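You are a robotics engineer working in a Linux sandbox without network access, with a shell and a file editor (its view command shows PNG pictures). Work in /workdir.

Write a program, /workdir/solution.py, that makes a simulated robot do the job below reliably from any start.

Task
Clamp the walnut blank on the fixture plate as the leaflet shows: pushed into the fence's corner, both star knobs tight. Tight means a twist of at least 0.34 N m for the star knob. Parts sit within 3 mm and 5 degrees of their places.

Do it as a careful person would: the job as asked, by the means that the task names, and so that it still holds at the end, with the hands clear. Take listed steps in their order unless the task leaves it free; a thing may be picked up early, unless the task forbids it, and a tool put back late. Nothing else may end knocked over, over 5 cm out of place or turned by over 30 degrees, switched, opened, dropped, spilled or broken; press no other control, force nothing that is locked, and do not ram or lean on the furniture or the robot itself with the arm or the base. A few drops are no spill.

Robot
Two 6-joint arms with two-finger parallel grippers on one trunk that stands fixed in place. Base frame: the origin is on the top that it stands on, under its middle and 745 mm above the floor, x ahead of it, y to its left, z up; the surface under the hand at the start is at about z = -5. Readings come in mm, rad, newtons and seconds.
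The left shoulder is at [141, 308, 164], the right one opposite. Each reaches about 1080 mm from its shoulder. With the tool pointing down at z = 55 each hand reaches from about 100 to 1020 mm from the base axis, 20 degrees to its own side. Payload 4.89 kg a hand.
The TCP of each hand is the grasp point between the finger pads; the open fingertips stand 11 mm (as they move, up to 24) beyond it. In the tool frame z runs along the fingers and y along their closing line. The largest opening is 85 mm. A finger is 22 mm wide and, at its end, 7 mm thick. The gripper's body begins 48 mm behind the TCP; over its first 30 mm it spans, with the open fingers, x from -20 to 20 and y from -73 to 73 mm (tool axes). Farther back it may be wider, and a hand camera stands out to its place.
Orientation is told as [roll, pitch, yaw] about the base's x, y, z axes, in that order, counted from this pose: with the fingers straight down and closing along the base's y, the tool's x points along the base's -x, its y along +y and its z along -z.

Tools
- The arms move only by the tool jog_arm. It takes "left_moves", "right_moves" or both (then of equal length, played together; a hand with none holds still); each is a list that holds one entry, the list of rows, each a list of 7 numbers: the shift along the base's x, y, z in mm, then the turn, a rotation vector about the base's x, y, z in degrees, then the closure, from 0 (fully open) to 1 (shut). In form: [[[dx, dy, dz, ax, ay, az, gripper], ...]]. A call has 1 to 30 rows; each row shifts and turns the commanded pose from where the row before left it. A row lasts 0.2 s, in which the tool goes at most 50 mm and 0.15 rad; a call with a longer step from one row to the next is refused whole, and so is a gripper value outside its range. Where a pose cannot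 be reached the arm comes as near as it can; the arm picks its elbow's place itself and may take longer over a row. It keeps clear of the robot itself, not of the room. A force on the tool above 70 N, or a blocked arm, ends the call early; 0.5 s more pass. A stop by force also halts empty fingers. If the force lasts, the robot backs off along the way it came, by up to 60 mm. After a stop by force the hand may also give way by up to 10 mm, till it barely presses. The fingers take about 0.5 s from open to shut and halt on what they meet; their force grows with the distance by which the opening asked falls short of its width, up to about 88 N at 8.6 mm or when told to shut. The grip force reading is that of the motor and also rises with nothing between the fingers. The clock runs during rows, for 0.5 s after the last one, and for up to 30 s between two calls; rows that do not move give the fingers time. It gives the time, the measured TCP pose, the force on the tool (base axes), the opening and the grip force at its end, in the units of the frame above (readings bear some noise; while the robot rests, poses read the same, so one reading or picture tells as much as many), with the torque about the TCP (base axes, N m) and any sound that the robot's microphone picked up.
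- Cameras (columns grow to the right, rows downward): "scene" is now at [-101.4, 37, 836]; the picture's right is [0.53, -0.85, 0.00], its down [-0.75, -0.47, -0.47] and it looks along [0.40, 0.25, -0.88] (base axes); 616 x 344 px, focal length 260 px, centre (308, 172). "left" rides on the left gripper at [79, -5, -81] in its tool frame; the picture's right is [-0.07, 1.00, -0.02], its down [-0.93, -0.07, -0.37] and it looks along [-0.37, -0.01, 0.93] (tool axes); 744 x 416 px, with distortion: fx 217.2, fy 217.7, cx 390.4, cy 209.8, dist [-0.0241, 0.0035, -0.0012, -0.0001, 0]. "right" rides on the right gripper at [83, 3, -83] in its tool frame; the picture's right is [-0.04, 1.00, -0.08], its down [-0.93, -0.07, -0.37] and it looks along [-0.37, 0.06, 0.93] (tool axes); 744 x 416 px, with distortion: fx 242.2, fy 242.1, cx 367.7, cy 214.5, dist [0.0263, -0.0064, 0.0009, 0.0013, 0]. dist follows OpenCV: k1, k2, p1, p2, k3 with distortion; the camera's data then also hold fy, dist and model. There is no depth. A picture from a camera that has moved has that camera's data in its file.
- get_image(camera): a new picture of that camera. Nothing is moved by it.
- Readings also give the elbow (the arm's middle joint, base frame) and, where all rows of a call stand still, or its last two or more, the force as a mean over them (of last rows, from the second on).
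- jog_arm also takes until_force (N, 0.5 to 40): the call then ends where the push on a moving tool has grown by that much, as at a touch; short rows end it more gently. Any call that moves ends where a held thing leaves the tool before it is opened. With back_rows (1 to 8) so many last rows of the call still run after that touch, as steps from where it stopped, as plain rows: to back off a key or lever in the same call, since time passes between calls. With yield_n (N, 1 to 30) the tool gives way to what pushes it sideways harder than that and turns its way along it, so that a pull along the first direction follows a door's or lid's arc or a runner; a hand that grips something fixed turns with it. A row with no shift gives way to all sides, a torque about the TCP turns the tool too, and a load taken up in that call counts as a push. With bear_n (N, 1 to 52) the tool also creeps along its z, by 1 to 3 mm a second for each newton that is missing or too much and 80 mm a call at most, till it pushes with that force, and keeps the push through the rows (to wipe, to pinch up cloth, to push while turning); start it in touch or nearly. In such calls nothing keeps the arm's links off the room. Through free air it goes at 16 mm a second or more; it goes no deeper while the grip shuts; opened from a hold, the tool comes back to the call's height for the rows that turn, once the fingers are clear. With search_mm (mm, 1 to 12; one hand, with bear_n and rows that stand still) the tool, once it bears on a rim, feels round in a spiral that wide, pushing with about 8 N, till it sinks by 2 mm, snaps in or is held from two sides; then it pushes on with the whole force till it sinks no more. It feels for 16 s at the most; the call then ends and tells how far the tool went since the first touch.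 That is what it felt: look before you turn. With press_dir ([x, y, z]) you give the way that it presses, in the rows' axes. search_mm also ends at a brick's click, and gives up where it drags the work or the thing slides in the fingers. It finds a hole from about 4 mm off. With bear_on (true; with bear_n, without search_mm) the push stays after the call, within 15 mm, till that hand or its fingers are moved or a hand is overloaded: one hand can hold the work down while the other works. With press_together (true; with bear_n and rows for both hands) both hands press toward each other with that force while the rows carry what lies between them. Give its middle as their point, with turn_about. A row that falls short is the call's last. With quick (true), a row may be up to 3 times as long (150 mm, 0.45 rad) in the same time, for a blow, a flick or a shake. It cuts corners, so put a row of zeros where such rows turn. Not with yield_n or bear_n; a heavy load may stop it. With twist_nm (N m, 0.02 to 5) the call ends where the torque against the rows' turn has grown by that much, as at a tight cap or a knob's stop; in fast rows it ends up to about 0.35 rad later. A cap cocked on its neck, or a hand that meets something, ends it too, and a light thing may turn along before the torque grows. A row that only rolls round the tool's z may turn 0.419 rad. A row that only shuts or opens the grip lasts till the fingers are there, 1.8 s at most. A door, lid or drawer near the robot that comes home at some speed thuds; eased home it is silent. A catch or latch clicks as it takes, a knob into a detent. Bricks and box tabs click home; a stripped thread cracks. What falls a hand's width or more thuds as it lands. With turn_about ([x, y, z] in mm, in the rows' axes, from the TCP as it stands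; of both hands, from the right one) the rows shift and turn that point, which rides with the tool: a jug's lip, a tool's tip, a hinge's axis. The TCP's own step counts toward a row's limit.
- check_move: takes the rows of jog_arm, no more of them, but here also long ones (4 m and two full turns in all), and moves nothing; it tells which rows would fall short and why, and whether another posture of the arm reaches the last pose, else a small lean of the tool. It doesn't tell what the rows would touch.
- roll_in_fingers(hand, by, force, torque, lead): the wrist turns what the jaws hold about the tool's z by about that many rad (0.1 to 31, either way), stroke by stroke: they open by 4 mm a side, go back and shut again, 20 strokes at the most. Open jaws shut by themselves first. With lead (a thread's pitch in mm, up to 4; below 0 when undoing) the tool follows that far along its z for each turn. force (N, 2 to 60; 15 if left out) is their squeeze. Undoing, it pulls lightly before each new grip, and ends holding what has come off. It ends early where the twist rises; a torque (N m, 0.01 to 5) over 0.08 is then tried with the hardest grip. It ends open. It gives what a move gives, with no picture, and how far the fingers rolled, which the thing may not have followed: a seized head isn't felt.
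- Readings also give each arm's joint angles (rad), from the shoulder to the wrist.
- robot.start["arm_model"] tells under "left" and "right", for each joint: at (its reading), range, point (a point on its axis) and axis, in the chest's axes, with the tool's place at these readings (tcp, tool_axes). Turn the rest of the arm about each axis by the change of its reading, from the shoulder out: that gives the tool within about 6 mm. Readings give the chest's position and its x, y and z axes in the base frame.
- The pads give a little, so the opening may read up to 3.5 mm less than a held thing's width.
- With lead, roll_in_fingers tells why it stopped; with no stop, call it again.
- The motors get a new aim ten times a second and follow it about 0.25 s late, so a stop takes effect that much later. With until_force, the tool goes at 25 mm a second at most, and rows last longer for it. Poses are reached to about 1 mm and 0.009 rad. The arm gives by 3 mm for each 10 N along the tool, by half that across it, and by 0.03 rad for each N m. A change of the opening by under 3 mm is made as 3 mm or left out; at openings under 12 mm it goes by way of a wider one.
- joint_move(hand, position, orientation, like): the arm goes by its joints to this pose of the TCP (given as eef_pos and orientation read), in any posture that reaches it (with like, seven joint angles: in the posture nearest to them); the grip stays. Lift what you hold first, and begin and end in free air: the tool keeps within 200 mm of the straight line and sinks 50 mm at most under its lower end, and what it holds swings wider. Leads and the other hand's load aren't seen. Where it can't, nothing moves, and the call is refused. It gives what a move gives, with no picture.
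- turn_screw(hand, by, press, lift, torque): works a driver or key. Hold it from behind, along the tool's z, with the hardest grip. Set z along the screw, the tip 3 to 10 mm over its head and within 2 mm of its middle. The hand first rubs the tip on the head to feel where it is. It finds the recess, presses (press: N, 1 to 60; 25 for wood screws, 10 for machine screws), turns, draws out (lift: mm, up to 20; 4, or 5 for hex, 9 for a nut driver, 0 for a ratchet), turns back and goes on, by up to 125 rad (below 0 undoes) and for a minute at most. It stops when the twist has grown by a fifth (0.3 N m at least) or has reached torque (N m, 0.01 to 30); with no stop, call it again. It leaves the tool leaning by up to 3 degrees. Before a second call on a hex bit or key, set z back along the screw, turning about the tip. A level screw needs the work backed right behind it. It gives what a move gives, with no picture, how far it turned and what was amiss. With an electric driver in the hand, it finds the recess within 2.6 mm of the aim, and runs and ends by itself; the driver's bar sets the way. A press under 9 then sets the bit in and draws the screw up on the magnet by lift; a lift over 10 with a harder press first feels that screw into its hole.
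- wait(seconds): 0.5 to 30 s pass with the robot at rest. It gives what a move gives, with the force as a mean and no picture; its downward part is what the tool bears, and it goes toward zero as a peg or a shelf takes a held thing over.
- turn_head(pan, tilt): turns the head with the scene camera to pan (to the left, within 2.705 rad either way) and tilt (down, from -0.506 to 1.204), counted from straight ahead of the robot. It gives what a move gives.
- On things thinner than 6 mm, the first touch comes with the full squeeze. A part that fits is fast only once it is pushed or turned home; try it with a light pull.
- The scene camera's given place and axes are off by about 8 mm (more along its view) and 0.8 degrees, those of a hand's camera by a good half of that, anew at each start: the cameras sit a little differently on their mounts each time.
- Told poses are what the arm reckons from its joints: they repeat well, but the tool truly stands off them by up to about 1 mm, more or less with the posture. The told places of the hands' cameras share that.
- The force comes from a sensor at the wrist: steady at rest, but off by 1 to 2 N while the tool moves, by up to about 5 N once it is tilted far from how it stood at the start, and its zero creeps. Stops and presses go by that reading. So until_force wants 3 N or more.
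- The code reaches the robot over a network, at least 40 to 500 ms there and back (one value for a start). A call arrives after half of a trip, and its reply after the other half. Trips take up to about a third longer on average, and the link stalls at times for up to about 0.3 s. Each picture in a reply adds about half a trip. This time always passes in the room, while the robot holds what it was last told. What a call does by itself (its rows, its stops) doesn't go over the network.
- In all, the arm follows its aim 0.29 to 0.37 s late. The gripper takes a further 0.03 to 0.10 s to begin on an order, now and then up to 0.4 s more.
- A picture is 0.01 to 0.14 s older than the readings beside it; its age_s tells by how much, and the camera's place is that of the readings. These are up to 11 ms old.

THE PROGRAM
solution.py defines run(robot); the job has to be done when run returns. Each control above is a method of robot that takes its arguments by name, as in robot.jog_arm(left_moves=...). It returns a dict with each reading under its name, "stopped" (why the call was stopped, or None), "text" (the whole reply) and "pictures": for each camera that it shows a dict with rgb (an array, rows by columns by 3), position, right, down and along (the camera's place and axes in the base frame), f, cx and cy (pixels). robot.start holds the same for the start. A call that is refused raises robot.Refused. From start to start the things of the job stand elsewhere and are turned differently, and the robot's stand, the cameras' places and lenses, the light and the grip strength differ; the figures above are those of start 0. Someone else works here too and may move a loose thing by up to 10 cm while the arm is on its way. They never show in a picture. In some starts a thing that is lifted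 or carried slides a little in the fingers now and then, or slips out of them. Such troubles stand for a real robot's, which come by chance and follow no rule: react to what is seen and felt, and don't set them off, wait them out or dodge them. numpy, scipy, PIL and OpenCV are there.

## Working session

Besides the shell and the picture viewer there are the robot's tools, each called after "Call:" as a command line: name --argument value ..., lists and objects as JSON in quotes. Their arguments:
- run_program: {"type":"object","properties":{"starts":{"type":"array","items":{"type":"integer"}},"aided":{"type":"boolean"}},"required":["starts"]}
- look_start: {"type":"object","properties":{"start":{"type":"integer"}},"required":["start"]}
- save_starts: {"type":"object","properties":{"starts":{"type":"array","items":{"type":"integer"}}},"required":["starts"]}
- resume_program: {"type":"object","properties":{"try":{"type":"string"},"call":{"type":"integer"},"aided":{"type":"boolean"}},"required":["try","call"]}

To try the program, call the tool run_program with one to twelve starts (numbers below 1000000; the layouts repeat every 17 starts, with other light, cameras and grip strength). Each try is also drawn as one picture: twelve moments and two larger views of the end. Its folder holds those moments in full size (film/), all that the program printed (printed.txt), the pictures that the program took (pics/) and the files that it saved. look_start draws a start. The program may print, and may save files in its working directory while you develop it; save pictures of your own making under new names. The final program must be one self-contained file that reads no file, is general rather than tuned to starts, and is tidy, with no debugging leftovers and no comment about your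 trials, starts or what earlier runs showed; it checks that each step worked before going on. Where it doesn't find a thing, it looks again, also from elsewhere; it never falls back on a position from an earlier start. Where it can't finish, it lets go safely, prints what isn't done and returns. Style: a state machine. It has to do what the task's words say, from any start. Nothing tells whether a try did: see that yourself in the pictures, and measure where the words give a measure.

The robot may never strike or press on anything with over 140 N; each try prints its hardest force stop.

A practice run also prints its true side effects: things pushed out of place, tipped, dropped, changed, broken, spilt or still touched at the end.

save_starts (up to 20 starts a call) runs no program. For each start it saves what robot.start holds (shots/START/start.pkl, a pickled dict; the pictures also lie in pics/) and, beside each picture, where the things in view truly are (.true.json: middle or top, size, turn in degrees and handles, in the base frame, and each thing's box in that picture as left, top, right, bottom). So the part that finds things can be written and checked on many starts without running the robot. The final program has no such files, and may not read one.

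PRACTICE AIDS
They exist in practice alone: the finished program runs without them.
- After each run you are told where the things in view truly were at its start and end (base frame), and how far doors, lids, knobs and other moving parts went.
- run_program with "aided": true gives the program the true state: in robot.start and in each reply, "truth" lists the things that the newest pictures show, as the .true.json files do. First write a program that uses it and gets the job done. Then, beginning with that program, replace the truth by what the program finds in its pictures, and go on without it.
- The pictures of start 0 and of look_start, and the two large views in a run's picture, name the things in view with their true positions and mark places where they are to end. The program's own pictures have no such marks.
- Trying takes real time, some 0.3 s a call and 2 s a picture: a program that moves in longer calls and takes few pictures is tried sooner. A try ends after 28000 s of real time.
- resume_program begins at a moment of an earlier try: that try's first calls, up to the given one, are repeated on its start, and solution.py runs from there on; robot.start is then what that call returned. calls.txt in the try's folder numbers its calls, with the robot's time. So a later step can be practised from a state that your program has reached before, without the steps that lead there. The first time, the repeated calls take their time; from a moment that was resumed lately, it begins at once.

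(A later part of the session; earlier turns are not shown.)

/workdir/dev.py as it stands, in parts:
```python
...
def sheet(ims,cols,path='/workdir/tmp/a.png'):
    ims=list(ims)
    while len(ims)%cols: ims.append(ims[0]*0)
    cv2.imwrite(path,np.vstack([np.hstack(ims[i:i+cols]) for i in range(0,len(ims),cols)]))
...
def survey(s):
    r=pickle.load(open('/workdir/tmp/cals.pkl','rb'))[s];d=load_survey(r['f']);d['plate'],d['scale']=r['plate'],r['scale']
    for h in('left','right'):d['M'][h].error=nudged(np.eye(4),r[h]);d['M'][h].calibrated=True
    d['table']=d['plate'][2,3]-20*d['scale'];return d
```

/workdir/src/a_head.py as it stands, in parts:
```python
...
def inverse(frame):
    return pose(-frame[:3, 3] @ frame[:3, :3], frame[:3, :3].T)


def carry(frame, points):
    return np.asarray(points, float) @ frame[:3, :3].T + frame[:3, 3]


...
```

```bash
cd /workdir && cat src/c_vision.py src/d_find.py src/d_parts.py
```

```text
# ---------------------------------------------------------------- pictures and contour fitting

class Mount:
    """How a camera truly sits, against the place that the robot tells for it."""

    def __init__(self):
        self.error = np.eye(4)
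        self.calibrated = False


class View:
    """One picture with its camera, the robot's body as balls, and for a hand's camera the tool's pose and gap."""

    def __init__(self, picture, mount, tool=None, gap=None, body=()):
        self.raw = np.ascontiguousarray(picture["rgb"], np.uint8)
        self.height, self.width = self.raw.shape[:2]
        axes = np.column_stack([picture["right"], picture["down"], picture["along"]])
        self.told = pose(picture["position"], Rotation.from_matrix(axes).as_matrix())
        self.focal = np.array([picture["f"], picture.get("fy", picture["f"])], float)
        self.centre = np.array([picture["cx"], picture["cy"]], float) - 0.5
        self.distortion = np.array(picture.get("dist", np.zeros(5)), float)
        self.mount, self.tool, self.gap, self.body = mount, tool, gap, body

    @property
    def eye(self):
        return self.told @ self.mount.error

    @cached_property
    def logs(self):
        return np.log(cv2.GaussianBlur(self.raw.astype(np.float32), (0, 0), 0.7) + 8)

    def flat(self, points, eye=None):
        """Points on the undistorted image plane at unit distance."""
        eye = self.eye if eye is None else eye
        local = (points - eye[:3, 3]) @ eye[:3, :3]
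        return np.clip(local[..., :2] / np.maximum(local[..., 2:], 1e-3), -30, 30)

    def pixels(self, flat):
        k1, k2, p1, p2, k3 = self.distortion
        x, y = flat[..., 0], flat[..., 1]
        square = x * x + y * y
        fade = np.minimum(1, 4.5 / np.maximum(square, 1e-9))
        near = square * fade
        radial = 1 + near * (k1 + near * (k2 + near * k3))
        bent = np.stack([x * radial + fade * (2 * p1 * x * y + p2 * (square + 2 * x * x)),
                         y * radial + fade * (p1 * (square + 2 * y * y) + 2 * p2 * x * y)], axis=-1)
        return bent * self.focal + self.centre

    def project(self, points, eye=None):
        return self.pixels(self.flat(np.asarray(points, float), eye))

    def rays(self, pixels):
        flat = (np.asarray(pixels, float) - self.centre) / self.focal
        for _ in range(8):
            flat = flat + (pixels - self.pixels(flat)) / self.focal
        return unit(np.concatenate([flat, np.ones_like(flat[..., :1])], axis=-1)) @ self.eye[:3, :3].T

    def on_level(self, pixels, z):
        """Where the rays of these pixels meet the level z."""
        rays, origin = self.rays(pixels), self.eye[:3, 3]
        return origin + rays * (z - origin[2]) / np.minimum(rays[..., 2:], -0.02)

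    @cached_property
    def open_area(self):
        """The pixels that the robot doesn't cover."""
        covered = np.zeros((self.height, self.width), np.uint8)
        if self.tool is not None:
            self.paint(covered, Shape(hand_pieces(self.gap)), self.tool)
            margin = 5 if self.mount.calibrated else 25
            covered = cv2.dilate(covered, np.ones((margin, margin), np.uint8))
        eye = self.eye
        for *centre, radius in self.body:
            sight = centre - eye[:3, 3]
            if sight @ eye[:3, 2] > radius:
                self.paint(covered, Shape([circle(0.85 * radius, 0, count=10)]), pose(centre, turn(turn_between(Z, sight))))
        covered[:2] = covered[-2:] = covered[:, :2] = covered[:, -2:] = 1
        return covered == 0

    def paint(self, image, shape, frame, origin=(0, 0)):
        corners = np.round((self.project(carry(frame, shape.corners)) - origin) * 8).astype(np.int32)
        for piece in shape.pieces:
            cv2.fillConvexPoly(image, cv2.convexHull(corners[piece]), 1, shift=3)

    def lookup(self, image, pixels):
        column = np.clip(np.round(pixels[..., 0]).astype(int), 0, self.width - 1)
        row = np.clip(np.round(pixels[..., 1]).astype(int), 0, self.height - 1)
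        return image[row, column]

    def shows(self, points):
        return self.lookup(self.open_area, self.project(points))

    def resample(self, points):
        """The logs of the colours at a grid of points, and which of the points are in sight."""
        pixels = self.project(points)
        logs = cv2.remap(self.logs, pixels.astype(np.float32), None, cv2.INTER_LINEAR,
                         borderMode=cv2.BORDER_REPLICATE)
        return logs, self.lookup(self.open_area, pixels)


def hull_order(flat):
    return cv2.convexHull(flat.astype(np.float32), returnPoints=False)[:, 0]


def depth_inside(points, polygon):
    """How far points lie inside a convex, counter-clockwise polygon; negative outside."""
    along = unit(np.roll(polygon, -1, axis=0) - polygon)
    inward = np.column_stack([-along[:, 1], along[:, 0]])
    return (points @ inward.T - np.sum(polygon * inward, axis=1)).min(axis=1)


class Contour:
    """Points along the outline of a shape in one view, each with the picture's edge that lies nearest."""

    def __init__(self, view, shape, corners, reach, solids=None, spacing=1.5):
        self.view = view
        flat = view.flat(corners) * view.focal[0]
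        eye = view.eye[:3, 3]
        hulls = [piece[hull_order(flat[piece])] for piece in shape.pieces]
        loops = [(hull, shape.tint, True) for hull in hulls]
        for rim, tint in shape.rims:
            a, b, c = corners[rim[[0, len(rim) // 3, 2 * len(rim) // 3]]]
            if unit(np.cross(b - a, c - a)) @ unit(eye - a) > 0.25:
                loops.append((rim[::-1], tint, False))
        first = np.concatenate([loop for loop, _, _ in loops] + [[]]).astype(int)
        second = np.concatenate([np.roll(loop, -1) for loop, _, _ in loops] + [[]]).astype(int)
        owner = np.repeat(np.arange(len(loops)), [len(loop) for loop, _, _ in loops]).astype(int)
        sides = np.linalg.norm(flat[second] - flat[first], axis=1)
        ends = np.cumsum(sides)
        marks = np.arange(spacing / 2, sides.sum(), max(spacing, sides.sum() / 900))
        side = np.minimum(np.searchsorted(ends, marks), len(sides) - 1)
        first, second, owner = first[side], second[side], owner[side]
        share = (1 - (ends[side] - marks) / sides[side])[:, None]
        points = flat[first] * (1 - share) + flat[second] * share
        along = unit(flat[second] - flat[first])
        outward = np.column_stack([along[:, 1], -along[:, 0]])
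        pixels = view.pixels(points / view.focal[0])
        keep = view.lookup(view.open_area, pixels)
        outer = np.array([is_outer for _, _, is_outer in loops], bool)[owner]
        for hull in hulls if len(hulls) > 1 else []:
            keep &= ~outer | (depth_inside(points + 0.7 * outward, flat[hull]) < 0)
        places = corners[first] * (1 - share) + corners[second] * share
        if solids is not None:
            keep &= ~solids.hide(places, eye)
        self.tolerance = 0.5 + 0.5 * view.focal[0] / np.maximum((places[keep] - eye) @ view.eye[:3, 2], 50)
        along = unit(view.pixels((points + along) / view.focal[0]) - pixels)[keep]
        self.first, self.second, self.share, self.outer = first[keep], second[keep], share[keep], outer[keep]
        self.normals = np.column_stack([along[:, 1], -along[:, 0]])
        self.pixels = pixels[keep]
        self.offsets, self.found = np.zeros(keep.sum()), np.zeros(keep.sum(), bool)
        if keep.any():
            self._find_edges(np.array([tint for _, tint, _ in loops])[owner[keep]], along, reach)
        self.edges = self.pixels + self.normals * self.offsets[:, None]

    def _find_edges(self, tints, along, reach):
        steps = np.arange(-math.ceil(reach) - 2, math.ceil(reach) + 2.1, 0.5)
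        grid = self.pixels[:, None] + self.normals[:, None] * steps[:, None]
        low = np.maximum(grid.min(axis=(0, 1)).astype(int) - 5, 0)
        high = grid.max(axis=(0, 1)).astype(int) + 6
        patch = cv2.GaussianBlur(self.view.raw[low[1]:high[1], low[0]:high[0]].astype(np.float32), (0, 0), 0.6)
        profile = sum(cv2.remap(patch, (grid - low + along[:, None] * aside).astype(np.float32), None,
                                cv2.INTER_CUBIC, borderMode=cv2.BORDER_REPLICATE) for aside in (-0.7, 0, 0.7)) / 3
        profile = np.maximum(profile, 0)
        slope = np.linalg.norm(profile[:, 5:-1] + profile[:, 4:-2] - profile[:, 2:-4] - profile[:, 1:-5], axis=2) / 3
        logs = np.log(profile + 8)
        change = logs[:, 1:-7] - logs[:, 7:-1]
        contrast = np.where(tints.any(axis=1)[:, None], np.einsum("nsc,nc->ns", change, tints),
                            np.linalg.norm(change, axis=2))
        before, here, after = slope[:, :-2], slope[:, 1:-1], slope[:, 2:]
        steps = steps[4:-4]
        sharp = here / (profile[:, 4:-4].mean(axis=2) + 25)
        merit = np.sqrt(sharp) * np.clip(contrast, 0, 0.6) * np.exp(-(steps / reach) ** 2)
        merit *= (here >= before) & (here > after) & (contrast > 0.07) & (sharp > 0.03) & (np.abs(steps) <= reach)
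        best = np.arange(len(merit)), merit.argmax(axis=1)
        bend = np.minimum(before[best] - 2 * here[best] + after[best], -1e-6)
        self.found = merit[best] > 0
        self.offsets = (steps[best[1]] + 0.25 * (before[best] - after[best]) / bend) * self.found

    def misses(self, corners, eye=None):
        """How many pixels the outline with these corners lies off each edge that was found."""
        points = corners[self.first] * (1 - self.share) + corners[self.second] * self.share
        return np.sum((self.view.project(points, eye) - self.edges) * self.normals, axis=1)[self.found]

    @property
    def hits(self):
        return self.found & (np.abs(self.offsets) < self.tolerance)


def fit(views, shape, place, spread, reaches=(5, 3, 2), solids=None, start=None):
    """Fit the unknowns of place(unknowns, view) -> corners to the views' edges.

    Returns the unknowns and the share of the outline that lies on an edge.
    """
    value = np.zeros(len(spread)) if start is None else start
    for reach in reaches:
        contours = [Contour(view, shape, place(value, view), reach, solids) for view in views]
        value = solve(lambda trial: np.concatenate([c.misses(place(trial, c.view)) for c in contours]),
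                      spread, value, rounds=1, soft=max(0.35, reach / 5))
    hits = np.concatenate([Contour(view, shape, place(value, view), 2, solids).hits for view in views])
    return value, hits.sum() / (len(hits) + 10)


def fit_pose(views, shape, frame, spread, reaches=(5, 3, 2), solids=None):
    step, support = fit(views, shape, lambda trial, _: carry(nudged(frame, trial), shape.corners),
                        spread, reaches, solids)
    return nudged(frame, step), support


# ---------------------------------------------------------------- finding the plate

def spots(image, size):
    """How much an image stands out from its surroundings, in spots of about this size."""
    return cv2.GaussianBlur(image, (0, 0), 0.3 * size) - cv2.GaussianBlur(image, (0, 0), 0.9 * size)


def peaks(image, floor, size, most):
    """The indices of the highest local maxima."""
    found = np.argwhere((image > floor) & (image == cv2.dilate(image, np.ones((size, size), np.uint8))))
    return found[np.argsort(-image[tuple(found.T)])[:most]]


def find_plate(view):
    """The plate's pose and the kit's scale from one view, or None. Any two dark spots may be the pins' holes."""
    cell, top = 2.0, 14.0
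    grid = level_grid(np.arange(0, 700, cell), np.arange(-650, 850, cell), top)
    logs, seen = view.resample(grid)
    dark, yellow, blue = (spots(logs @ np.float32(tint), size / cell) * seen
                          for tint, size in ((DARK, 10), (YELLOW, 18), (BLUE, 18)))
    holes = peaks(dark, 0.06, 7, 250) @ (1, 1j)
    first, second = (np.ravel(side) for side in np.meshgrid(holes, holes))
    twist = (first - second) / (complex(*PIN_HOLES[0]) - complex(*PIN_HOLES[1]))
    likely = np.abs(np.abs(twist) * cell - 0.96) < 0.12
    first, twist = first[likely], twist[likely]
    middle = first - twist * complex(*PIN_HOLES[0])

    def evidence(image, places, enough):
        at = middle[:, None] + twist[:, None] * (np.array(places) @ (1, 1j))
        rows, columns = (np.clip(np.round(part).astype(int), 0, size - 1)
                         for part, size in zip((at.real, at.imag), image.shape))
        return np.clip(image[rows, columns] / enough, 0, 1).mean(axis=1)

    merit = 2 * evidence(dark, PLAIN_HOLES, 0.12) + evidence(yellow, PIN_HOLES, 0.1) + evidence(blue, POST_HOLES, 0.1)
    if not np.any(merit > 2.9):
        return None
    best = merit.argmax()
    scale = abs(twist[best]) * cell
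    plate = pose(grid[0, 0] + cell * np.array([middle[best].real, middle[best].imag, 0]), turn(Z * np.angle(twist[best])))
    step, support = fit([view], PLATE_MARKS, lambda trial, _: carry(nudged(plate, trial), PLATE_MARKS.corners * (scale + trial[6])),
                        [5, 5, 0, 0.01, 0.01, 0.04, 0.03], (3, 2, 2))
    return (nudged(plate, step), scale + step[6]) if support > 0.5 else None


def sight_plate(view, plate, scale, solids=None):
    """The edges of the plate's marks in a view whose camera may be some way off, or None."""
    marks = PLATE_MARKS.scaled(scale)
    seen, support = max((fit_pose([view], marks, shifted(plate, (dx, dy, 0)), [10, 10, 10, 0.02, 0.02, 0.03],
                                  (6, 4, 3, 2, 2), solids) for dx in (-8, 0, 8) for dy in (-8, 0, 8)),
                        key=lambda result: result[1])
    contour = Contour(view, marks, carry(seen, marks.corners), 2, solids)
    return contour if support > 0.6 and contour.hits.sum() > 60 else None


def calibrate(contours, plate, scale, plate_spread):
    """The error of a camera's mount, the plate's pose and the kit's scale that agree best with these sightings."""
    def misses(trial):
        corners = carry(nudged(plate, trial[6:12]), PLATE_MARKS.corners * (scale + trial[12]))
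        return np.concatenate([contour.misses(corners, nudged(contour.view.told, play) @ nudged(np.eye(4), trial[:6]))
                               for contour, play in zip(contours, trial[13:].reshape(-1, 6))])

    spread = [4, 4, 8, 0.01, 0.01, 0.01] + plate_spread + [0.4, 0.4, 0.4, 0.001, 0.001, 0.001] * len(contours)
    found = solve(misses, spread, rounds=5, soft=0.4)
    return nudged(np.eye(4), found[:6]), nudged(plate, found[6:12]), scale + found[12]


# ---------------------------------------------------------------- finding loose parts

ON_ITS_SUPPORT = [8, 8, 0, 0, 0, 0.2]


def patches(view, tint):
    """The pixels of each region that stands out from its surroundings in this tint."""
    image = view.logs @ np.float32(tint)
    levels = np.arange(np.percentile(image[view.open_area], 25), image.max(), 0.07)[::-1]
    cores = []
    for level in levels:
        count, labels, stats, _ = cv2.connectedComponentsWithStats(((image > level) & view.open_area).astype(np.uint8))
        known = {labels[pixel]: (area, told) for pixel, area, told in sorted(cores, key=lambda core: core[1])}
        cores = []
        for label in 1 + np.flatnonzero((stats[1:, 4] >= 16) & (stats[1:, 4] < 40000)):
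            left, top, width, height, area = stats[label]
            pixels = np.argwhere(labels[top:top + height, left:left + width] == label) + (top, left)
            before, told = known.get(label, (0, 0))
            steady = area - before < 0.25 * area + 2 * math.sqrt(area)
            if steady and area > 1.4 * told:
                told = area
                yield pixels[:, ::-1]
            cores.append((tuple(pixels[0]), area, told))


def overlap(view, shape, frame, pixels):
    """Slide a pose along its level onto a patch. Returns the share of overlap with the patch, and the pose."""
    margin = np.ptp(pixels, axis=0).max() // 2 + 6
    low = np.maximum(pixels.min(axis=0) - margin, 0)
    high = pixels.max(axis=0) + margin
    in_sight = view.open_area[low[1]:high[1], low[0]:high[0]]
    for settled in (False, True):
        cover = np.zeros(in_sight.shape, np.uint8)
        view.paint(cover, shape, frame, low)
        moments = cv2.moments(cover & in_sight, True)
        if not 0.45 < moments["m00"] / len(pixels) < 2.2:
            return 0.0, frame
        if settled:
            shared = int(cover[pixels[:, 1] - low[1], pixels[:, 0] - low[0]].sum())
            return shared / (moments["m00"] + len(pixels) - shared), frame
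        centres = [low + np.array([moments["m10"], moments["m01"]]) / moments["m00"], pixels.mean(axis=0)]
        frame = shifted(frame, np.diff(view.on_level(np.array(centres), carry(frame, shape.middle)[2]), axis=0)[0])


def guesses(view, kind, shape, height_at):
    """Rough poses of parts of this kind in a view, best first, each with its overlap."""
    found = []
    size = np.sort(np.ptp(shape.corners, axis=0))
    for pixels in patches(view, shape.tint):
        centre = pixels.mean(axis=0)
        spot = view.on_level(centre, height_at(view.on_level(centre, 15)) + size[0] / 2)
        sight = spot - view.eye[:3, 3]
        area = len(pixels) * (unit(sight) @ view.eye[:3, 2]) ** 3 * (length(sight) / view.focal[0]) ** 2
        if unit(sight)[2] > -0.45 or not 0.6 * size[0] * size[1] < area < 1.8 * size[1] * size[2]:
            continue
        spot[2] = height_at(spot)
        (xx, xy), (_, yy) = np.cov(view.on_level(pixels[::1 + len(pixels) // 200], spot[2])[:, :2].T)
        long_way = math.atan2(2 * xy, xx - yy) / 2
        for rest, yaws in RESTS[kind].items():
            frames = [shape.resting(turn(Z * (long_way + yaw * DEG)) @ turn(np.multiply(rest, DEG)), spot) for yaw in yaws]
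            if overlap(view, shape, frames[0], pixels)[0] > 0.3:
                found.append(max((overlap(view, shape, frame, pixels) for frame in frames), key=itemgetter(0)))
    return sorted((guess for guess in found if guess[0] > 0.55), key=itemgetter(0), reverse=True)
```

```bash
cd /workdir && cat src/e_arm.py src/f_motion.py
```

```text
# ---------------------------------------------------------------- the arms' kinematics and what they can hit

UPPER_ARM, FOREARM, WRIST_ASIDE, WRIST_LINK, TOOL_LENGTH = 425.0, 392.0, 134.0, 100.0, 242.0
WIDEST_GAP = 85.2
DOWN = np.diag([-1.0, 1.0, -1.0])


def tool_axes(yaw, pitch=0.0, roll=0.0):
    return turn(Z * yaw) @ turn(Y * pitch) @ turn(X * roll) @ DOWN


def beads(start, end, radius, count):
    """A row of balls, each as its centre and its radius."""
    return np.column_stack([np.linspace(start, end, count), np.full(count, radius)])


def link_balls():
    """The arm's links as balls, each centre a blend of the arm's joints and axes: those near the base, and the rest."""
    shoulder, elbow, wrist, aside, link, forward, up = np.eye(7)
    knee = wrist - WRIST_LINK * link
    near = [beads(shoulder - 160 * up, shoulder - 90 * up, 76, 3), beads(shoulder - 50 * up, shoulder + 15 * up, 62, 3),
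            beads(shoulder + 40 * aside, shoulder + 155 * aside, 62, 4),
            beads(0.9 * shoulder + 0.1 * elbow + 138 * aside, elbow + 138 * aside, 50, 9)]
    far = [beads(elbow, elbow + 150 * aside, 60, 4), beads(elbow + 7 * aside, knee - 127 * aside, 44, 9),
           beads(knee - 140 * aside, knee, 44, 4), beads(knee - 15 * link, wrist, 44, 3),
           beads(wrist - 15 * forward, wrist + 145 * forward, 42, 6)]
    return np.vstack(near), np.vstack(far)


NEAR_LINKS, FAR_LINKS = link_balls()
LINKS = np.vstack([NEAR_LINKS, FAR_LINKS])
COLUMN, NEAR = slice(6), slice(len(NEAR_LINKS))
MOVING, HAND = slice(6, None), slice(len(LINKS) - 13, None)
MAST = np.vstack([beads((0, 0, 0), (0, 0, 30), 46, 2), beads((0, 0, 60), (-150, 0, 830), 21, 30)])


@lru_cache(maxsize=None)
def hand_balls(gap):
    """The fingers and the camera as balls in the tool frame."""
    tip, inner = finger_tip(gap), gap / 2
    finger = np.vstack([beads((x, inner + 3.5, tip - 3.5), (x, inner + 3.5, tip - 33), 3.5, 5) for x in (-7.5, 0, 7.5)]
                       + [beads((x, inner + 8, tip - 12), (x, inner + 9, tip - 32), 5, 3) for x in (-3, 3)]
                       + [beads((0, inner + 17, tip - 52), (0, 46 + 0.1 * gap, -70 - 0.23 * gap), 16, 3),
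                          beads((0, 0.6 * inner + 8, 0.6 * tip - 66), (0, 14, -80), 20, 2)])
    return np.vstack([finger, finger * (1, -1, 1, 1), beads((78, 0, -88), (55, 0, -125), 21, 2)])


def carry_balls(frame, balls):
    return np.column_stack([carry(frame, balls[:, :3]), balls[:, 3]])


def room_between(balls, others):
    return float((cdist(balls[:, :3], others[:, :3]) - balls[:, 3:] - others[:, 3]).min())


class Posture:
    """An arm with its elbow up and its tool at a given pose. Its wrist is offset toward the robot's middle."""

    def __init__(self, shoulder, tool):
        self.tool = tool
        inward = -math.copysign(1, shoulder[1])
        forward = tool[:3, 2]
        wrist = tool[:3, 3] - TOOL_LENGTH * forward
        dx, dy, dz = wrist - shoulder
        radius = math.sqrt(max(dx * dx + dy * dy - WRIST_ASIDE ** 2, 1.0))
        self.pan = wrap(math.atan2(dy, dx) - math.atan2(inward * WRIST_ASIDE, radius))
        ahead = np.array([math.cos(self.pan), math.sin(self.pan), 0.0])
        link = (forward @ ahead) * Z - forward[2] * ahead
        square = length(link)
        link = link / max(square, 1e-6)
        out, up = radius - WRIST_LINK * (link @ ahead), dz - WRIST_LINK * link[2]
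        cosine = (out * out + up * up - UPPER_ARM ** 2 - FOREARM ** 2) / (2 * UPPER_ARM * FOREARM)
        bend = math.acos(min(max(cosine, -1), 1))
        lean = math.atan2(out, up) - math.atan2(FOREARM * math.sin(bend), UPPER_ARM + FOREARM * cosine)
        elbow = shoulder + UPPER_ARM * (math.sin(lean) * ahead + math.cos(lean) * Z)
        self.roll = math.atan2(-link @ tool[:3, 1], -link @ tool[:3, 0])
        self.in_reach = (radius > 70 and abs(self.pan) < 2.9 and -1.5 < lean < 1.8 and 0.3 < bend < 2.83
                         and square > 0.45 and abs(self.roll) < 2.93)
        self.skeleton = np.array([shoulder, elbow, wrist, (-inward * ahead[1], inward * ahead[0], 0), link, forward, Z])

    def balls(self, hand):
        return np.vstack([np.column_stack([LINKS[:, :-1] @ self.skeleton, LINKS[:, -1]]), carry_balls(self.tool, hand)])


# ---------------------------------------------------------------- moving the arms

class Setback(Exception):
    """A step didn't work this time."""


SELF_ROOM, MAST_ROOM, TRAVEL_ROOM = 32.0, 8.0, 15.0


class Arm:
    """One arm with its gripper and its camera. `aim` is the tool's commanded pose and `tool` the measured one."""

    def __init__(self, robot, side, bench):
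        self.robot, self.side, self.bench = robot, side, bench
        self.shoulder = np.add(robot.start["chest position"], robot.start["arm_model"][side]["point"][0])
        self.mount = Mount()
        self.partner = None
        self.opening = WIDEST_GAP
        self.load = np.empty((0, 4))
        self.read(robot.start)
        self.aim = self.tool

    def read(self, reply):
        axes = Rotation.from_euler("xyz", reply[f"{self.side}_orientation"]).as_matrix() @ DOWN
        self.tool = pose(reply[f"{self.side}_eef_pos"], axes)
        self.gap = reply[f"{self.side}_finger_gap"]
        self.force = np.array(reply.get(f"{self.side}_mean force", reply[f"{self.side}_force"]))
        self.torque = np.array(reply[f"{self.side}_ft_torque"])

    def follow(self, tools, step=42.0, swing=0.14, **options):
        """Go through these poses in rows of limited step and swing. Tells whether something ended the move early."""
        rows, poses = [], [self.aim]
        for tool in tools:
            way = np.concatenate([tool[:3, 3] - poses[-1][:3, 3], turn_vector(tool[:3, :3] @ poses[-1][:3, :3].T)])
            count = max(math.ceil(length(way[:3]) / step), math.ceil(length(way[3:]) / swing), 1)
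            for _ in range(count):
                rows.append([*(way[:3] / count).tolist(), *(way[3:] / count / DEG).tolist(),
                             float(np.clip(1 - self.opening / WIDEST_GAP, 0, 1))])
                poses.append(nudged(poses[-1], way / count))
        for first in range(0, len(rows), 30):
            batch = rows[first:first + 30]
            reply = self.robot.jog_arm(**{f"{self.side}_moves": [batch]}, **options)
            self.read(reply)
            self.aim = poses[first + len(batch)]
            distance, angle = apart(self.aim, self.tool)
            if reply["stopped"] or distance > 3 or angle > 3 * DEG:
                self.aim = self.tool
                return True
        return False

    def move(self, tools, **options):
        if self.follow(tools, **options):
            raise Setback(f"the {self.side} arm was held up")

    def set_opening(self, opening):
        self.opening = opening
        self.follow([self.aim, self.aim])

    def rest(self, seconds=0.5):
        self.read(self.robot.wait(seconds=seconds))

    def look(self):
        self.rest()
        picture = self.robot.get_image(camera=self.side)["pictures"][self.side]
        return self.view(picture)

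    def view(self, picture):
        return View(picture, self.mount, self.tool, self.gap, np.vstack([self.balls()[NEAR], self.partner.balls(), MAST]))

    def hand(self):
        return np.vstack([hand_balls(round(max(self.gap, self.opening))), self.load])

    def balls(self, tool=None):
        return Posture(self.shoulder, self.tool if tool is None else tool).balls(self.hand())

    def reach(self, tool, hand, others=None):
        """The arm's balls with the tool at this pose, or None if it can't be reached or the robot is in the way."""
        posture = Posture(self.shoulder, tool)
        if not posture.in_reach:
            return None
        balls = posture.balls(hand)
        others = balls[COLUMN] * (1, -1, 1, 1) if others is None else others
        clear = (room_between(balls[HAND], balls[NEAR]) > SELF_ROOM and room_between(balls, MAST) > MAST_ROOM
                 and room_between(balls, others) > SELF_ROOM)
        return balls if clear else None

    def air(self, tool, others=None):
        """The room around the arm at a pose above the things on the bench; negative if it may not travel there."""
        balls = self.reach(tool, self.hand(), others)
        if balls is None or (balls[HAND, 2] - balls[HAND, 3]).min() < self.bench.deck:
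            return -1.0
        return self.bench.tall.room(balls[MOVING]).min()

    def coordinates(self, tool):
        """A pose as bearing and distance from the arm's axis, height, unwrapped yaw, and lean."""
        posture = Posture(self.shoulder, tool)
        dx, dy = tool[:2, 3] - self.shoulder[:2]
        bearing = posture.pan + wrap(math.atan2(dy, dx) - posture.pan)
        lean = turn_between(-Z, tool[:3, 2])
        yaw = posture.pan + posture.roll
        yaw += wrap(heading(turn(-lean) @ tool[:3, :3] @ DOWN) - yaw)
        return np.array([bearing, math.hypot(dx, dy), tool[2, 3], yaw, *(turn(-Z * bearing) @ lean)[:2]])

    def tool_at(self, coordinates):
        bearing, distance, height, yaw, *lean = coordinates
        swing = turn(Z * bearing)
        return pose(self.shoulder * (1, 1, 0) + swing @ (distance, 0, height), turn(swing @ (*lean, 0)) @ tool_axes(yaw))

    def route(self, goal, others=None):
        """Poses that lead through free air to the goal, directly or by way of random stops; None if there are none."""
        ends = np.array([self.coordinates(self.aim), self.coordinates(goal)])
        needed = max(0.0, min(TRAVEL_ROOM, self.air(self.aim) - 2, self.air(goal) - 2))
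        stride = np.array([40 / ends[:, 1].max(), 40, 40, 0.13, 0.13, 0.13])
        chance = np.random.default_rng(0)

        @lru_cache(maxsize=None)
        def leg(first, second):
            count = math.ceil(length(np.subtract(second, first) / stride)) + 1
            tools = [self.tool_at(place) for place in np.linspace(first, second, max(count, 2))[1:]]
            return tools if all(self.air(tool, others) >= needed for tool in tools) else None

        for tries in (0, 30, 150):
            stops = (ends[0] + chance.uniform(size=(tries, 6)).round(1) * (ends[1] - ends[0])
                     + chance.normal(size=(tries, 6)) * (0.15, 100, 0, 0, 0.1, 0.1))
            stops[:, 2] += chance.uniform(0, 260, tries)
            stops = np.array([*ends, *(stop for stop in stops if self.air(self.tool_at(stop), others) >= needed)])
            costs = cdist(stops / stride, stops / stride) + 1
            for _ in range(1 + 2 * tries):
                onward, chain = dijkstra(costs.T, indices=1, return_predecessors=True)[1], [0]
                while onward[chain[-1]] >= 0:
                    chain.append(onward[chain[-1]])
                legs = {pair: leg(*map(tuple, stops[list(pair)])) for pair in zip(chain, chain[1:])}
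                if not legs:
                    break
                if all(legs.values()):
                    return sum(legs.values(), [])
                for pair in legs:
                    costs[pair] *= legs[pair] is not None
        return None

    def make_way(self, swept):
        """Go to the nearest resting pose that keeps clear of these balls."""
        here, others = self.coordinates(self.aim), self.partner.balls()

        def drawback(place):
            return np.abs(place - here) @ (8, 0.02, 0.02, 2, 0, 0) - min(room_between(self.balls(self.tool_at(place)), swept), 90)

        places = [np.array([bearing * DEG, distance, height, bearing * DEG, 0, 0]) for bearing in range(-120, 121, 20)
                  for distance, height in ((270, 300), (420, 420))]
        for place in sorted((place for place in places if self.air(self.tool_at(place), others) > 40), key=drawback):
            path = self.route(self.tool_at(place), others)
            if path:
                return self.move(path)

    def travel(self, goal, work=()):
        """Go through free air to the goal; the other arm makes way for that, and for the poses of the work there."""
        path = self.route(goal)
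        if path:
            swept = np.vstack([self.balls(tool)[MOVING] for tool in [*path, *work]])
            if room_between(swept, self.partner.balls()) < SELF_ROOM + 10:
                self.partner.make_way(swept)
                path = self.route(goal, self.partner.balls())
        if not path:
            raise Setback(f"the {self.side} arm has no free way")
        self.move(path)

    def vantage(self, target, distance, twist=0.0, pitch=0.0, roll=0.0):
        """A pose from which the camera sees the target; the twist is counted from the target's bearing."""
        dx, dy = target[:2] - self.shoulder[:2]
        axes = tool_axes(math.atan2(dy, dx) + twist, pitch, roll)
        return pose(target - axes @ (65 - 0.2 * distance, 0, distance), axes)
```

```bash
cd /workdir && cat dev.py tmp/hook.py tmp/det.py py tmp/grid.py; cat tmp/survey.py; ls runs tmp
```

```text
"""dev helper: loads the source pieces into one namespace"""
import glob,pickle,sys,time
for _f in sorted(glob.glob('/workdir/src/*.py')):
    exec(compile(open(_f).read(),_f,'exec'))
np.set_printoptions(precision=2,suppress=True,linewidth=160)
def tool_of(r,h):
    return pose(r[h+'_eef_pos'],Rotation.from_euler('xyz',r[h+'_orientation']).as_matrix()@np.diag([-1.,1,-1]))
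def load_log(path,mounts=None):
    mounts=mounts or {h:Mount() for h in('left','right','scene')}
    out=[]
    for l in pickle.load(open(path,'rb')):
        h=l['hand'];v=View(l['o']['pictures'][h],mounts[h],*((tool_of(l['r'],h),l['r'][h+'_finger_gap']) if h!='scene' else ()))
        v.tag=l['tag'];v.hand=h;v.truth=l['o'].get('truth');v.r=l['r'];out.append(v)
    return out
def overlay(view,items,size=400,pad=15,gamma=.7,box_=None):
    cs=[Contour(view,s,c,2) for s,c in items]
    P=np.vstack([view.project(c) for s,c in items])
    lo=P.min(0)-pad;hi=P.max(0)+pad;c=(lo+hi)/2;w=min(max(hi-lo),760)
    if box_: c=np.array(box_[:2]);w=box_[2]
    k=size/w;M=np.array([[k,0,size/2-k*c[0]],[0,k,size/2-k*c[1]]])
    im=cv2.warpAffine(view.raw[:,:,::-1].copy(),M,(size,size),flags=cv2.INTER_CUBIC)
    im=(255*(im/255.)**gamma).astype(np.uint8)
    for C in cs:
        for p,h in zip(C.pixels,C.hits):
            q=M@[*p,1];cv2.circle(im,(int(round(q[0])),int(round(q[1]))),1,(0,255,0) if h else (255,0,255),-1)
    return im[::-1,::-1].copy() if view.tool is not None else im
def sheet(ims,cols,path='/workdir/tmp/a.png'):
    ims=list(ims)
    while len(ims)%cols: ims.append(ims[0]*0)
    cv2.imwrite(path,np.vstack([np.hstack(ims[i:i+cols]) for i in range(0,len(ims),cols)]))
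def topdown(view,z,xr,yr,res):
    xs=np.arange(xr[1],xr[0],-res);ys=np.arange(yr[1],yr[0],-res)
    G=np.stack([*np.meshgrid(xs,ys,indexing='ij'),np.full((len(xs),len(ys)),z)],-1)
    return cv2.remap(view.raw[:,:,::-1].copy(),view.project(G).astype(np.float32),None,cv2.INTER_CUBIC)
def load_survey(path):
    d=pickle.load(open(path,'rb'));M={h:Mount() for h in('left','right','scene')};V=[];T={}
    for l in d['log']:
        v=View(l['pic'],M[l['hand']],l['tool'],l['gap'],l['body']);v.tag=l['tag'];v.hand=l['hand'];V.append(v)
        for t in (l['truth'] or []) if not isinstance(l['truth'],dict) else l['truth']['things']: T[(t['name'],*t['centre'][:2])]=t
    d.update(V=V,M=M,T=list(T.values()));del d['log'];return d
def extra(o):
    known=('clock','left_','right_','chest','head pan','left joints','right joints')
    return [l for l in o['text'].split('\n') if not l.startswith(known)]
SH={'left':np.array([60,420,164.]),'right':np.array([60,-420,164.])}
def survey(s):
    r=pickle.load(open('/workdir/tmp/cals.pkl','rb'))[s];d=load_survey(r['f']);d['plate'],d['scale']=r['plate'],r['scale']
    for h in('left','right'):d['M'][h].error=nudged(np.eye(4),r[h]);d['M'][h].calibrated=True
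    d['table']=d['plate'][2,3]-20*d['scale'];return d


import pickle as _pk, time as _tm
np.set_printoptions(precision=2,suppress=True,linewidth=160)
class _Tap:
    def __init__(s,robot): s._r=robot;s.start=robot.start;s.log=[('start',{},s._lean(robot.start))]
    def _lean(s,o):
        o=dict(o);o['pictures']={k:{a:b for a,b in p.items() if a!='rgb'} for k,p in o.get('pictures',{}).items()};return o
    def __getattr__(s,name):
        f=getattr(s._r,name)
        if name=='Refused':return f
        def call(**k):
            o=f(**k);s.log.append((name,k,s._lean(o)));return o
        return call
_run=run
def run(robot):
    tap=_Tap(robot);t0=_tm.process_time()
    import builtins
    out=open('trace.txt','w')
    globals()['trace']=lambda *a:builtins.print('[%d]'%(len(tap.log)-1),*a,file=out,flush=True)
    try:_run(tap)
    finally:
        trace('cpu',round(_tm.process_time()-t0));_pk.dump(tap.log,open('tap.pkl','wb'))
from dev import *
kinds=sys.argv[1].split(',');starts=list(map(int,sys.argv[2:])) or range(17)
for s in starts:
    d=survey(s);V=[v for v in d['V'] if v.hand!='scene' and v.tag!='start']
    for k in kinds:
        t0=time.time();sh=SHAPES[k].scaled(d['scale'])
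        G=sorted((g for v in V for g in guesses(v,k,sh,lambda p:d['table'])),key=itemgetter(0),reverse=True);t1=time.time()
        C=[]
        for o,f in G:
            for c in C:
                if length(carry(f,sh.middle)-carry(c[0],sh.middle))<12 and abs(f[2,2]-c[0][2,2])<.1: c[1].append(o);break
            else:C.append([f,[o]])
        C.sort(key=lambda c:-sum(o-.5 for o in c[1]));out=[]
        T=[t['centre'] for t in d['T'] if t['name'].endswith(k)]
        for f,os in C[:8]:
            W=[v for v in V if v.shows(carry(f,sh.middle))];W.sort(key=lambda v:length(v.eye[:3,3]-f[:3,3]))
            if not W:continue
            g,sup=fit_pose(W[:5],sh,f,ON_ITS_SUPPORT,(4,3,2))
            e=min([length(carry(g,sh.middle)-t) for t in T]+[99])
            if sup>.45 or e<3:out.append('%s%.2f/%d/%.2f%s'%('*' if e<5 else '',sup,len(os),os[0],'' if g[2,2]>.99 else 'T%d'%round(math.acos(g[2,2])/DEG)))
        print(s,k,len(T),len(C),'%.1f %.1f'%(t1-t0,time.time()-t1),*out)
#!/bin/bash
export PYTHONPATH=/workdir:$PYTHONPATH OMP_NUM_THREADS=1 OPENBLAS_NUM_THREADS=1
exec python3 "$@"
import cv2,numpy as np,sys
# usage: grid.py out cols scale rot files...
out,cols,sc,rot=sys.argv[1],int(sys.argv[2]),float(sys.argv[3]),int(sys.argv[4])
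ims=[]
for f in sys.argv[5:]:
    i=cv2.imread(f)
    if rot: i=i[::-1,::-1].copy()
    i=cv2.resize(i,(int(744*sc),int(416*sc)),interpolation=cv2.INTER_CUBIC if sc>1 else cv2.INTER_AREA)
    cv2.putText(i,f.split('/')[-1][:-4],(4,14),0,.5,(0,0,255),1)
    ims.append(i)
while len(ims)%cols: ims.append(ims[0]*0)
cv2.imwrite(out,np.vstack([np.hstack(ims[i:i+cols]) for i in range(0,len(ims),cols)]))
import pickle,time
np.set_printoptions(precision=2,suppress=True,linewidth=160)
class Bench:
    def __init__(s):
        s.deck=275;s.tall=Solids([(np.eye(4),box((900,1000),(-2000,2000),(0,2000)))])
def run(robot):
    LOG=[];ERR=[]
    b=Bench();L,R=Arm(robot,'left',b),Arm(robot,'right',b);L.partner=R;R.partner=L
    head=Mount()
    def pic(a,tag):
        if a is None:
            o=robot.get_image(camera='scene');v=View(o['pictures']['scene'],head,body=np.vstack([L.balls(),R.balls(),MAST]));h='scene'
        else:
            a.rest();o=robot.get_image(camera=a.side);v=a.view(o['pictures'][a.side]);h=a.side
            ERR.append(np.r_[a.tool[:3,3]-a.aim[:3,3],turn_vector(a.tool[:3,:3]@a.aim[:3,:3].T)/DEG])
        LOG.append(dict(tag=tag,hand=h,pic=o['pictures'][h],tool=v.tool,gap=v.gap,body=v.body,truth=o.get('truth')));return v
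    try:
        P=robot.start['pictures']
        V=[L.view(P['left']),R.view(P['right']),View(P['scene'],head,body=np.vstack([L.balls(),R.balls(),MAST]))]
        for v,h in zip(V,('left','right','scene')):LOG.append(dict(tag='start',hand=h,pic=P[h],tool=v.tool,gap=v.gap,body=v.body,truth=robot.start.get('truth')))
        found=next(filter(None,map(find_plate,V)),None)
        for a in(L,R):a.move([shifted(a.aim,Z*max(0,310-a.aim[2,3]))])
        guesses=([found[0][:3,3]] if found else [])+[np.array([290.,y,14]) for y in(300,50,520)]
        for g in guesses:
            t=next(t for d in(310,350) for tw in (0,1,-1,2) for t in [L.vantage(g,d,tw,.3)] if L.air(t)>0)
            L.travel(t);found=find_plate(pic(L,'find'))
            if found:break
        plate,scale=found;trace(plate[:3,3],scale)
        def walls(plate):
            foot=shifted(plate,-Z*20)
            return Solids([(foot,box((430,900),(-2000,900),(0,2000))),(foot,box((-900,900),(560,900),(0,2000))),
                (foot@pose((185,0,0),turn(Y*30*DEG)),box((0,200),(-2000,330),(0,300)))])
        b.deck=plate[2,3]+80;b.tall=walls(plate)
        for a in (L,R):
            cs=[];t0=time.process_time()
            for tw,p,r,d0 in [(-140,0,0,110),(-80,25,0,200),(-40,0,-25,125),(0,0,0,260),(40,0,25,125),(90,-20,0,200),(140,0,0,110)]:
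                t=next((t for d in(d0,d0+40,d0+90) for e in(0,15,-15) for s in (1,-1) for t in [a.vantage(plate[:3,3],d,(tw+e)*DEG,s*p*DEG,s*r*DEG)] if a.air(t)>15),None)
                if t is None:trace('skip',tw);continue
                try:a.travel(t)
                except Setback as e:trace(e,tw);continue
                c=sight_plate(pic(a,'cal'),plate,scale)
                if c:cs.append(c)
                else:trace('no plate',tw)
            m,pl,sc=calibrate(cs,plate,scale,[10,10,10,.003,.003,.05,.05]);trace(a.side,len(cs),m[:3],m[3:]/DEG,pl[:3,3],turn_vector(pl[:3,:3])/DEG,round(sc,4),round(time.process_time()-t0,1))
            a.mount.error=m;a.mount.calibrated=True
            if a is L:plate,scale=pl,sc;b.tall=walls(plate)
            for xy in ([(100,270),(-130,270),(-200,0),(-200,-300),(100,-300)] if a is L else [(-200,-50),(-150,-350),(120,-420)]):
                g=carry(plate,(*xy,-19))
                t=next((t for d in(240,290,350) for tw in(0,50,-50,100,-100) for p in (0,20) for t in [a.vantage(g,d,tw*DEG,p*DEG)] if a.air(t)>15),None)
                if t is None:trace('skip',xy);continue
                try:a.travel(t)
                except Setback as e:trace(e,xy);continue
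                pic(a,'survey')
                if xy==(-130,270):pic(None,'survey')
        trace('aim err',np.array(ERR).mean(0),np.array(ERR).std(0),np.abs(ERR).max(0))
    finally:
        pickle.dump(dict(log=LOG,left=L.mount.error,right=R.mount.error,plate=plate,scale=scale),open('survey.pkl','wb'))
runs:
002_start1
003_start0
005_start0
006_start0
007_start0
008_start0
009_start0
010_start0
011_start0
012_start0
012_start9
013_start1
013_start2
013_start3
013_start4
013_start5
013_start6
013_start7
013_start9
014_start10
014_start11
014_start12
014_start13
014_start14
014_start15
014_start16
014_start8

tmp:
a.png
b.png
base.py
cal0.pkl
cal0.py
cal1.py
cals.pkl
det.py
ev.py
grid.py
hook.py
m0.png
m12.png
m16.png
m4.png
m8.png
meas.py
meas2.py
meas3.py
meas4.py
meas_head.py
mont.py
o1.txt
o2.txt
pr.py
ref.py
show.py
survey.py
t.py
tr.py
v.py
```

View /workdir/start0/pics/000_scene.png

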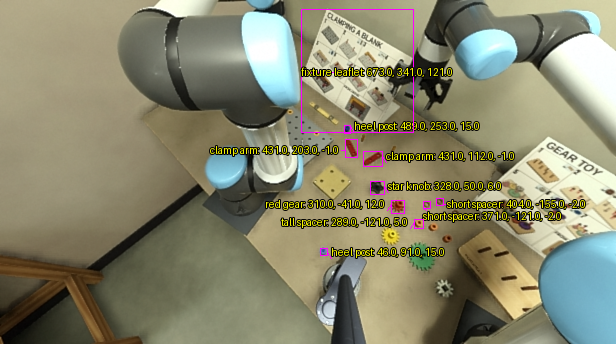

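```bash
cd /workdir && cat > tmp/t.py <<'E'
from dev import *
d=survey(int(sys.argv[1]))
ims=[]
for i,v in enumerate(d['V']):
    im=cv2.resize(v.raw[:,:,::-1],(496,277),interpolation=cv2.INTER_AREA)
    if v.tool is not None: im=im[::-1,::-1].copy()
    cv2.putText(im,f'{i} {v.hand} {v.tag}',(4,14),0,.5,(0,0,255),1);ims.append(im)
sheet([im for im,v in zip(ims,d['V']) if v.tag!='cal'][:12],4)
P=inverse(d['plate'])
for t in d['T']: print(t['name'],carry(P,t['centre']).round(0))
E
./py tmp/t.py 9
```

```text
corner fence [106. 304. -14.]
heel post [ 246. -296.    4.]
clamp arm [ 129. -202.  -13.]
thick washer [155.  39.  -8.]
heel post [ 108. -374.    4.]
clamp arm [  74. -258.  -13.]
thick washer [155. -41.  -8.]
star knob [-294.  -93.   -6.]
star knob [ -56. -397.   -5.]
fixture leaflet [293.  62. 105.]
short spacer [ 166. -544.  -13.]
red gear [  91. -449.   -1.]
short spacer [ 123. -583.  -13.]
tall spacer [  48. -514.   -7.]
locating pin [-94. -97.   2.]
locating pin [-138. -138.    2.]
yellow gear [ -64. -498.    0.]
walnut blank [-96. 271. -11.]
green gear [ -83. -606.   -0.]
tall spacer [  46. -560.   -6.]
tall spacer [  73. -600.   -6.]
```

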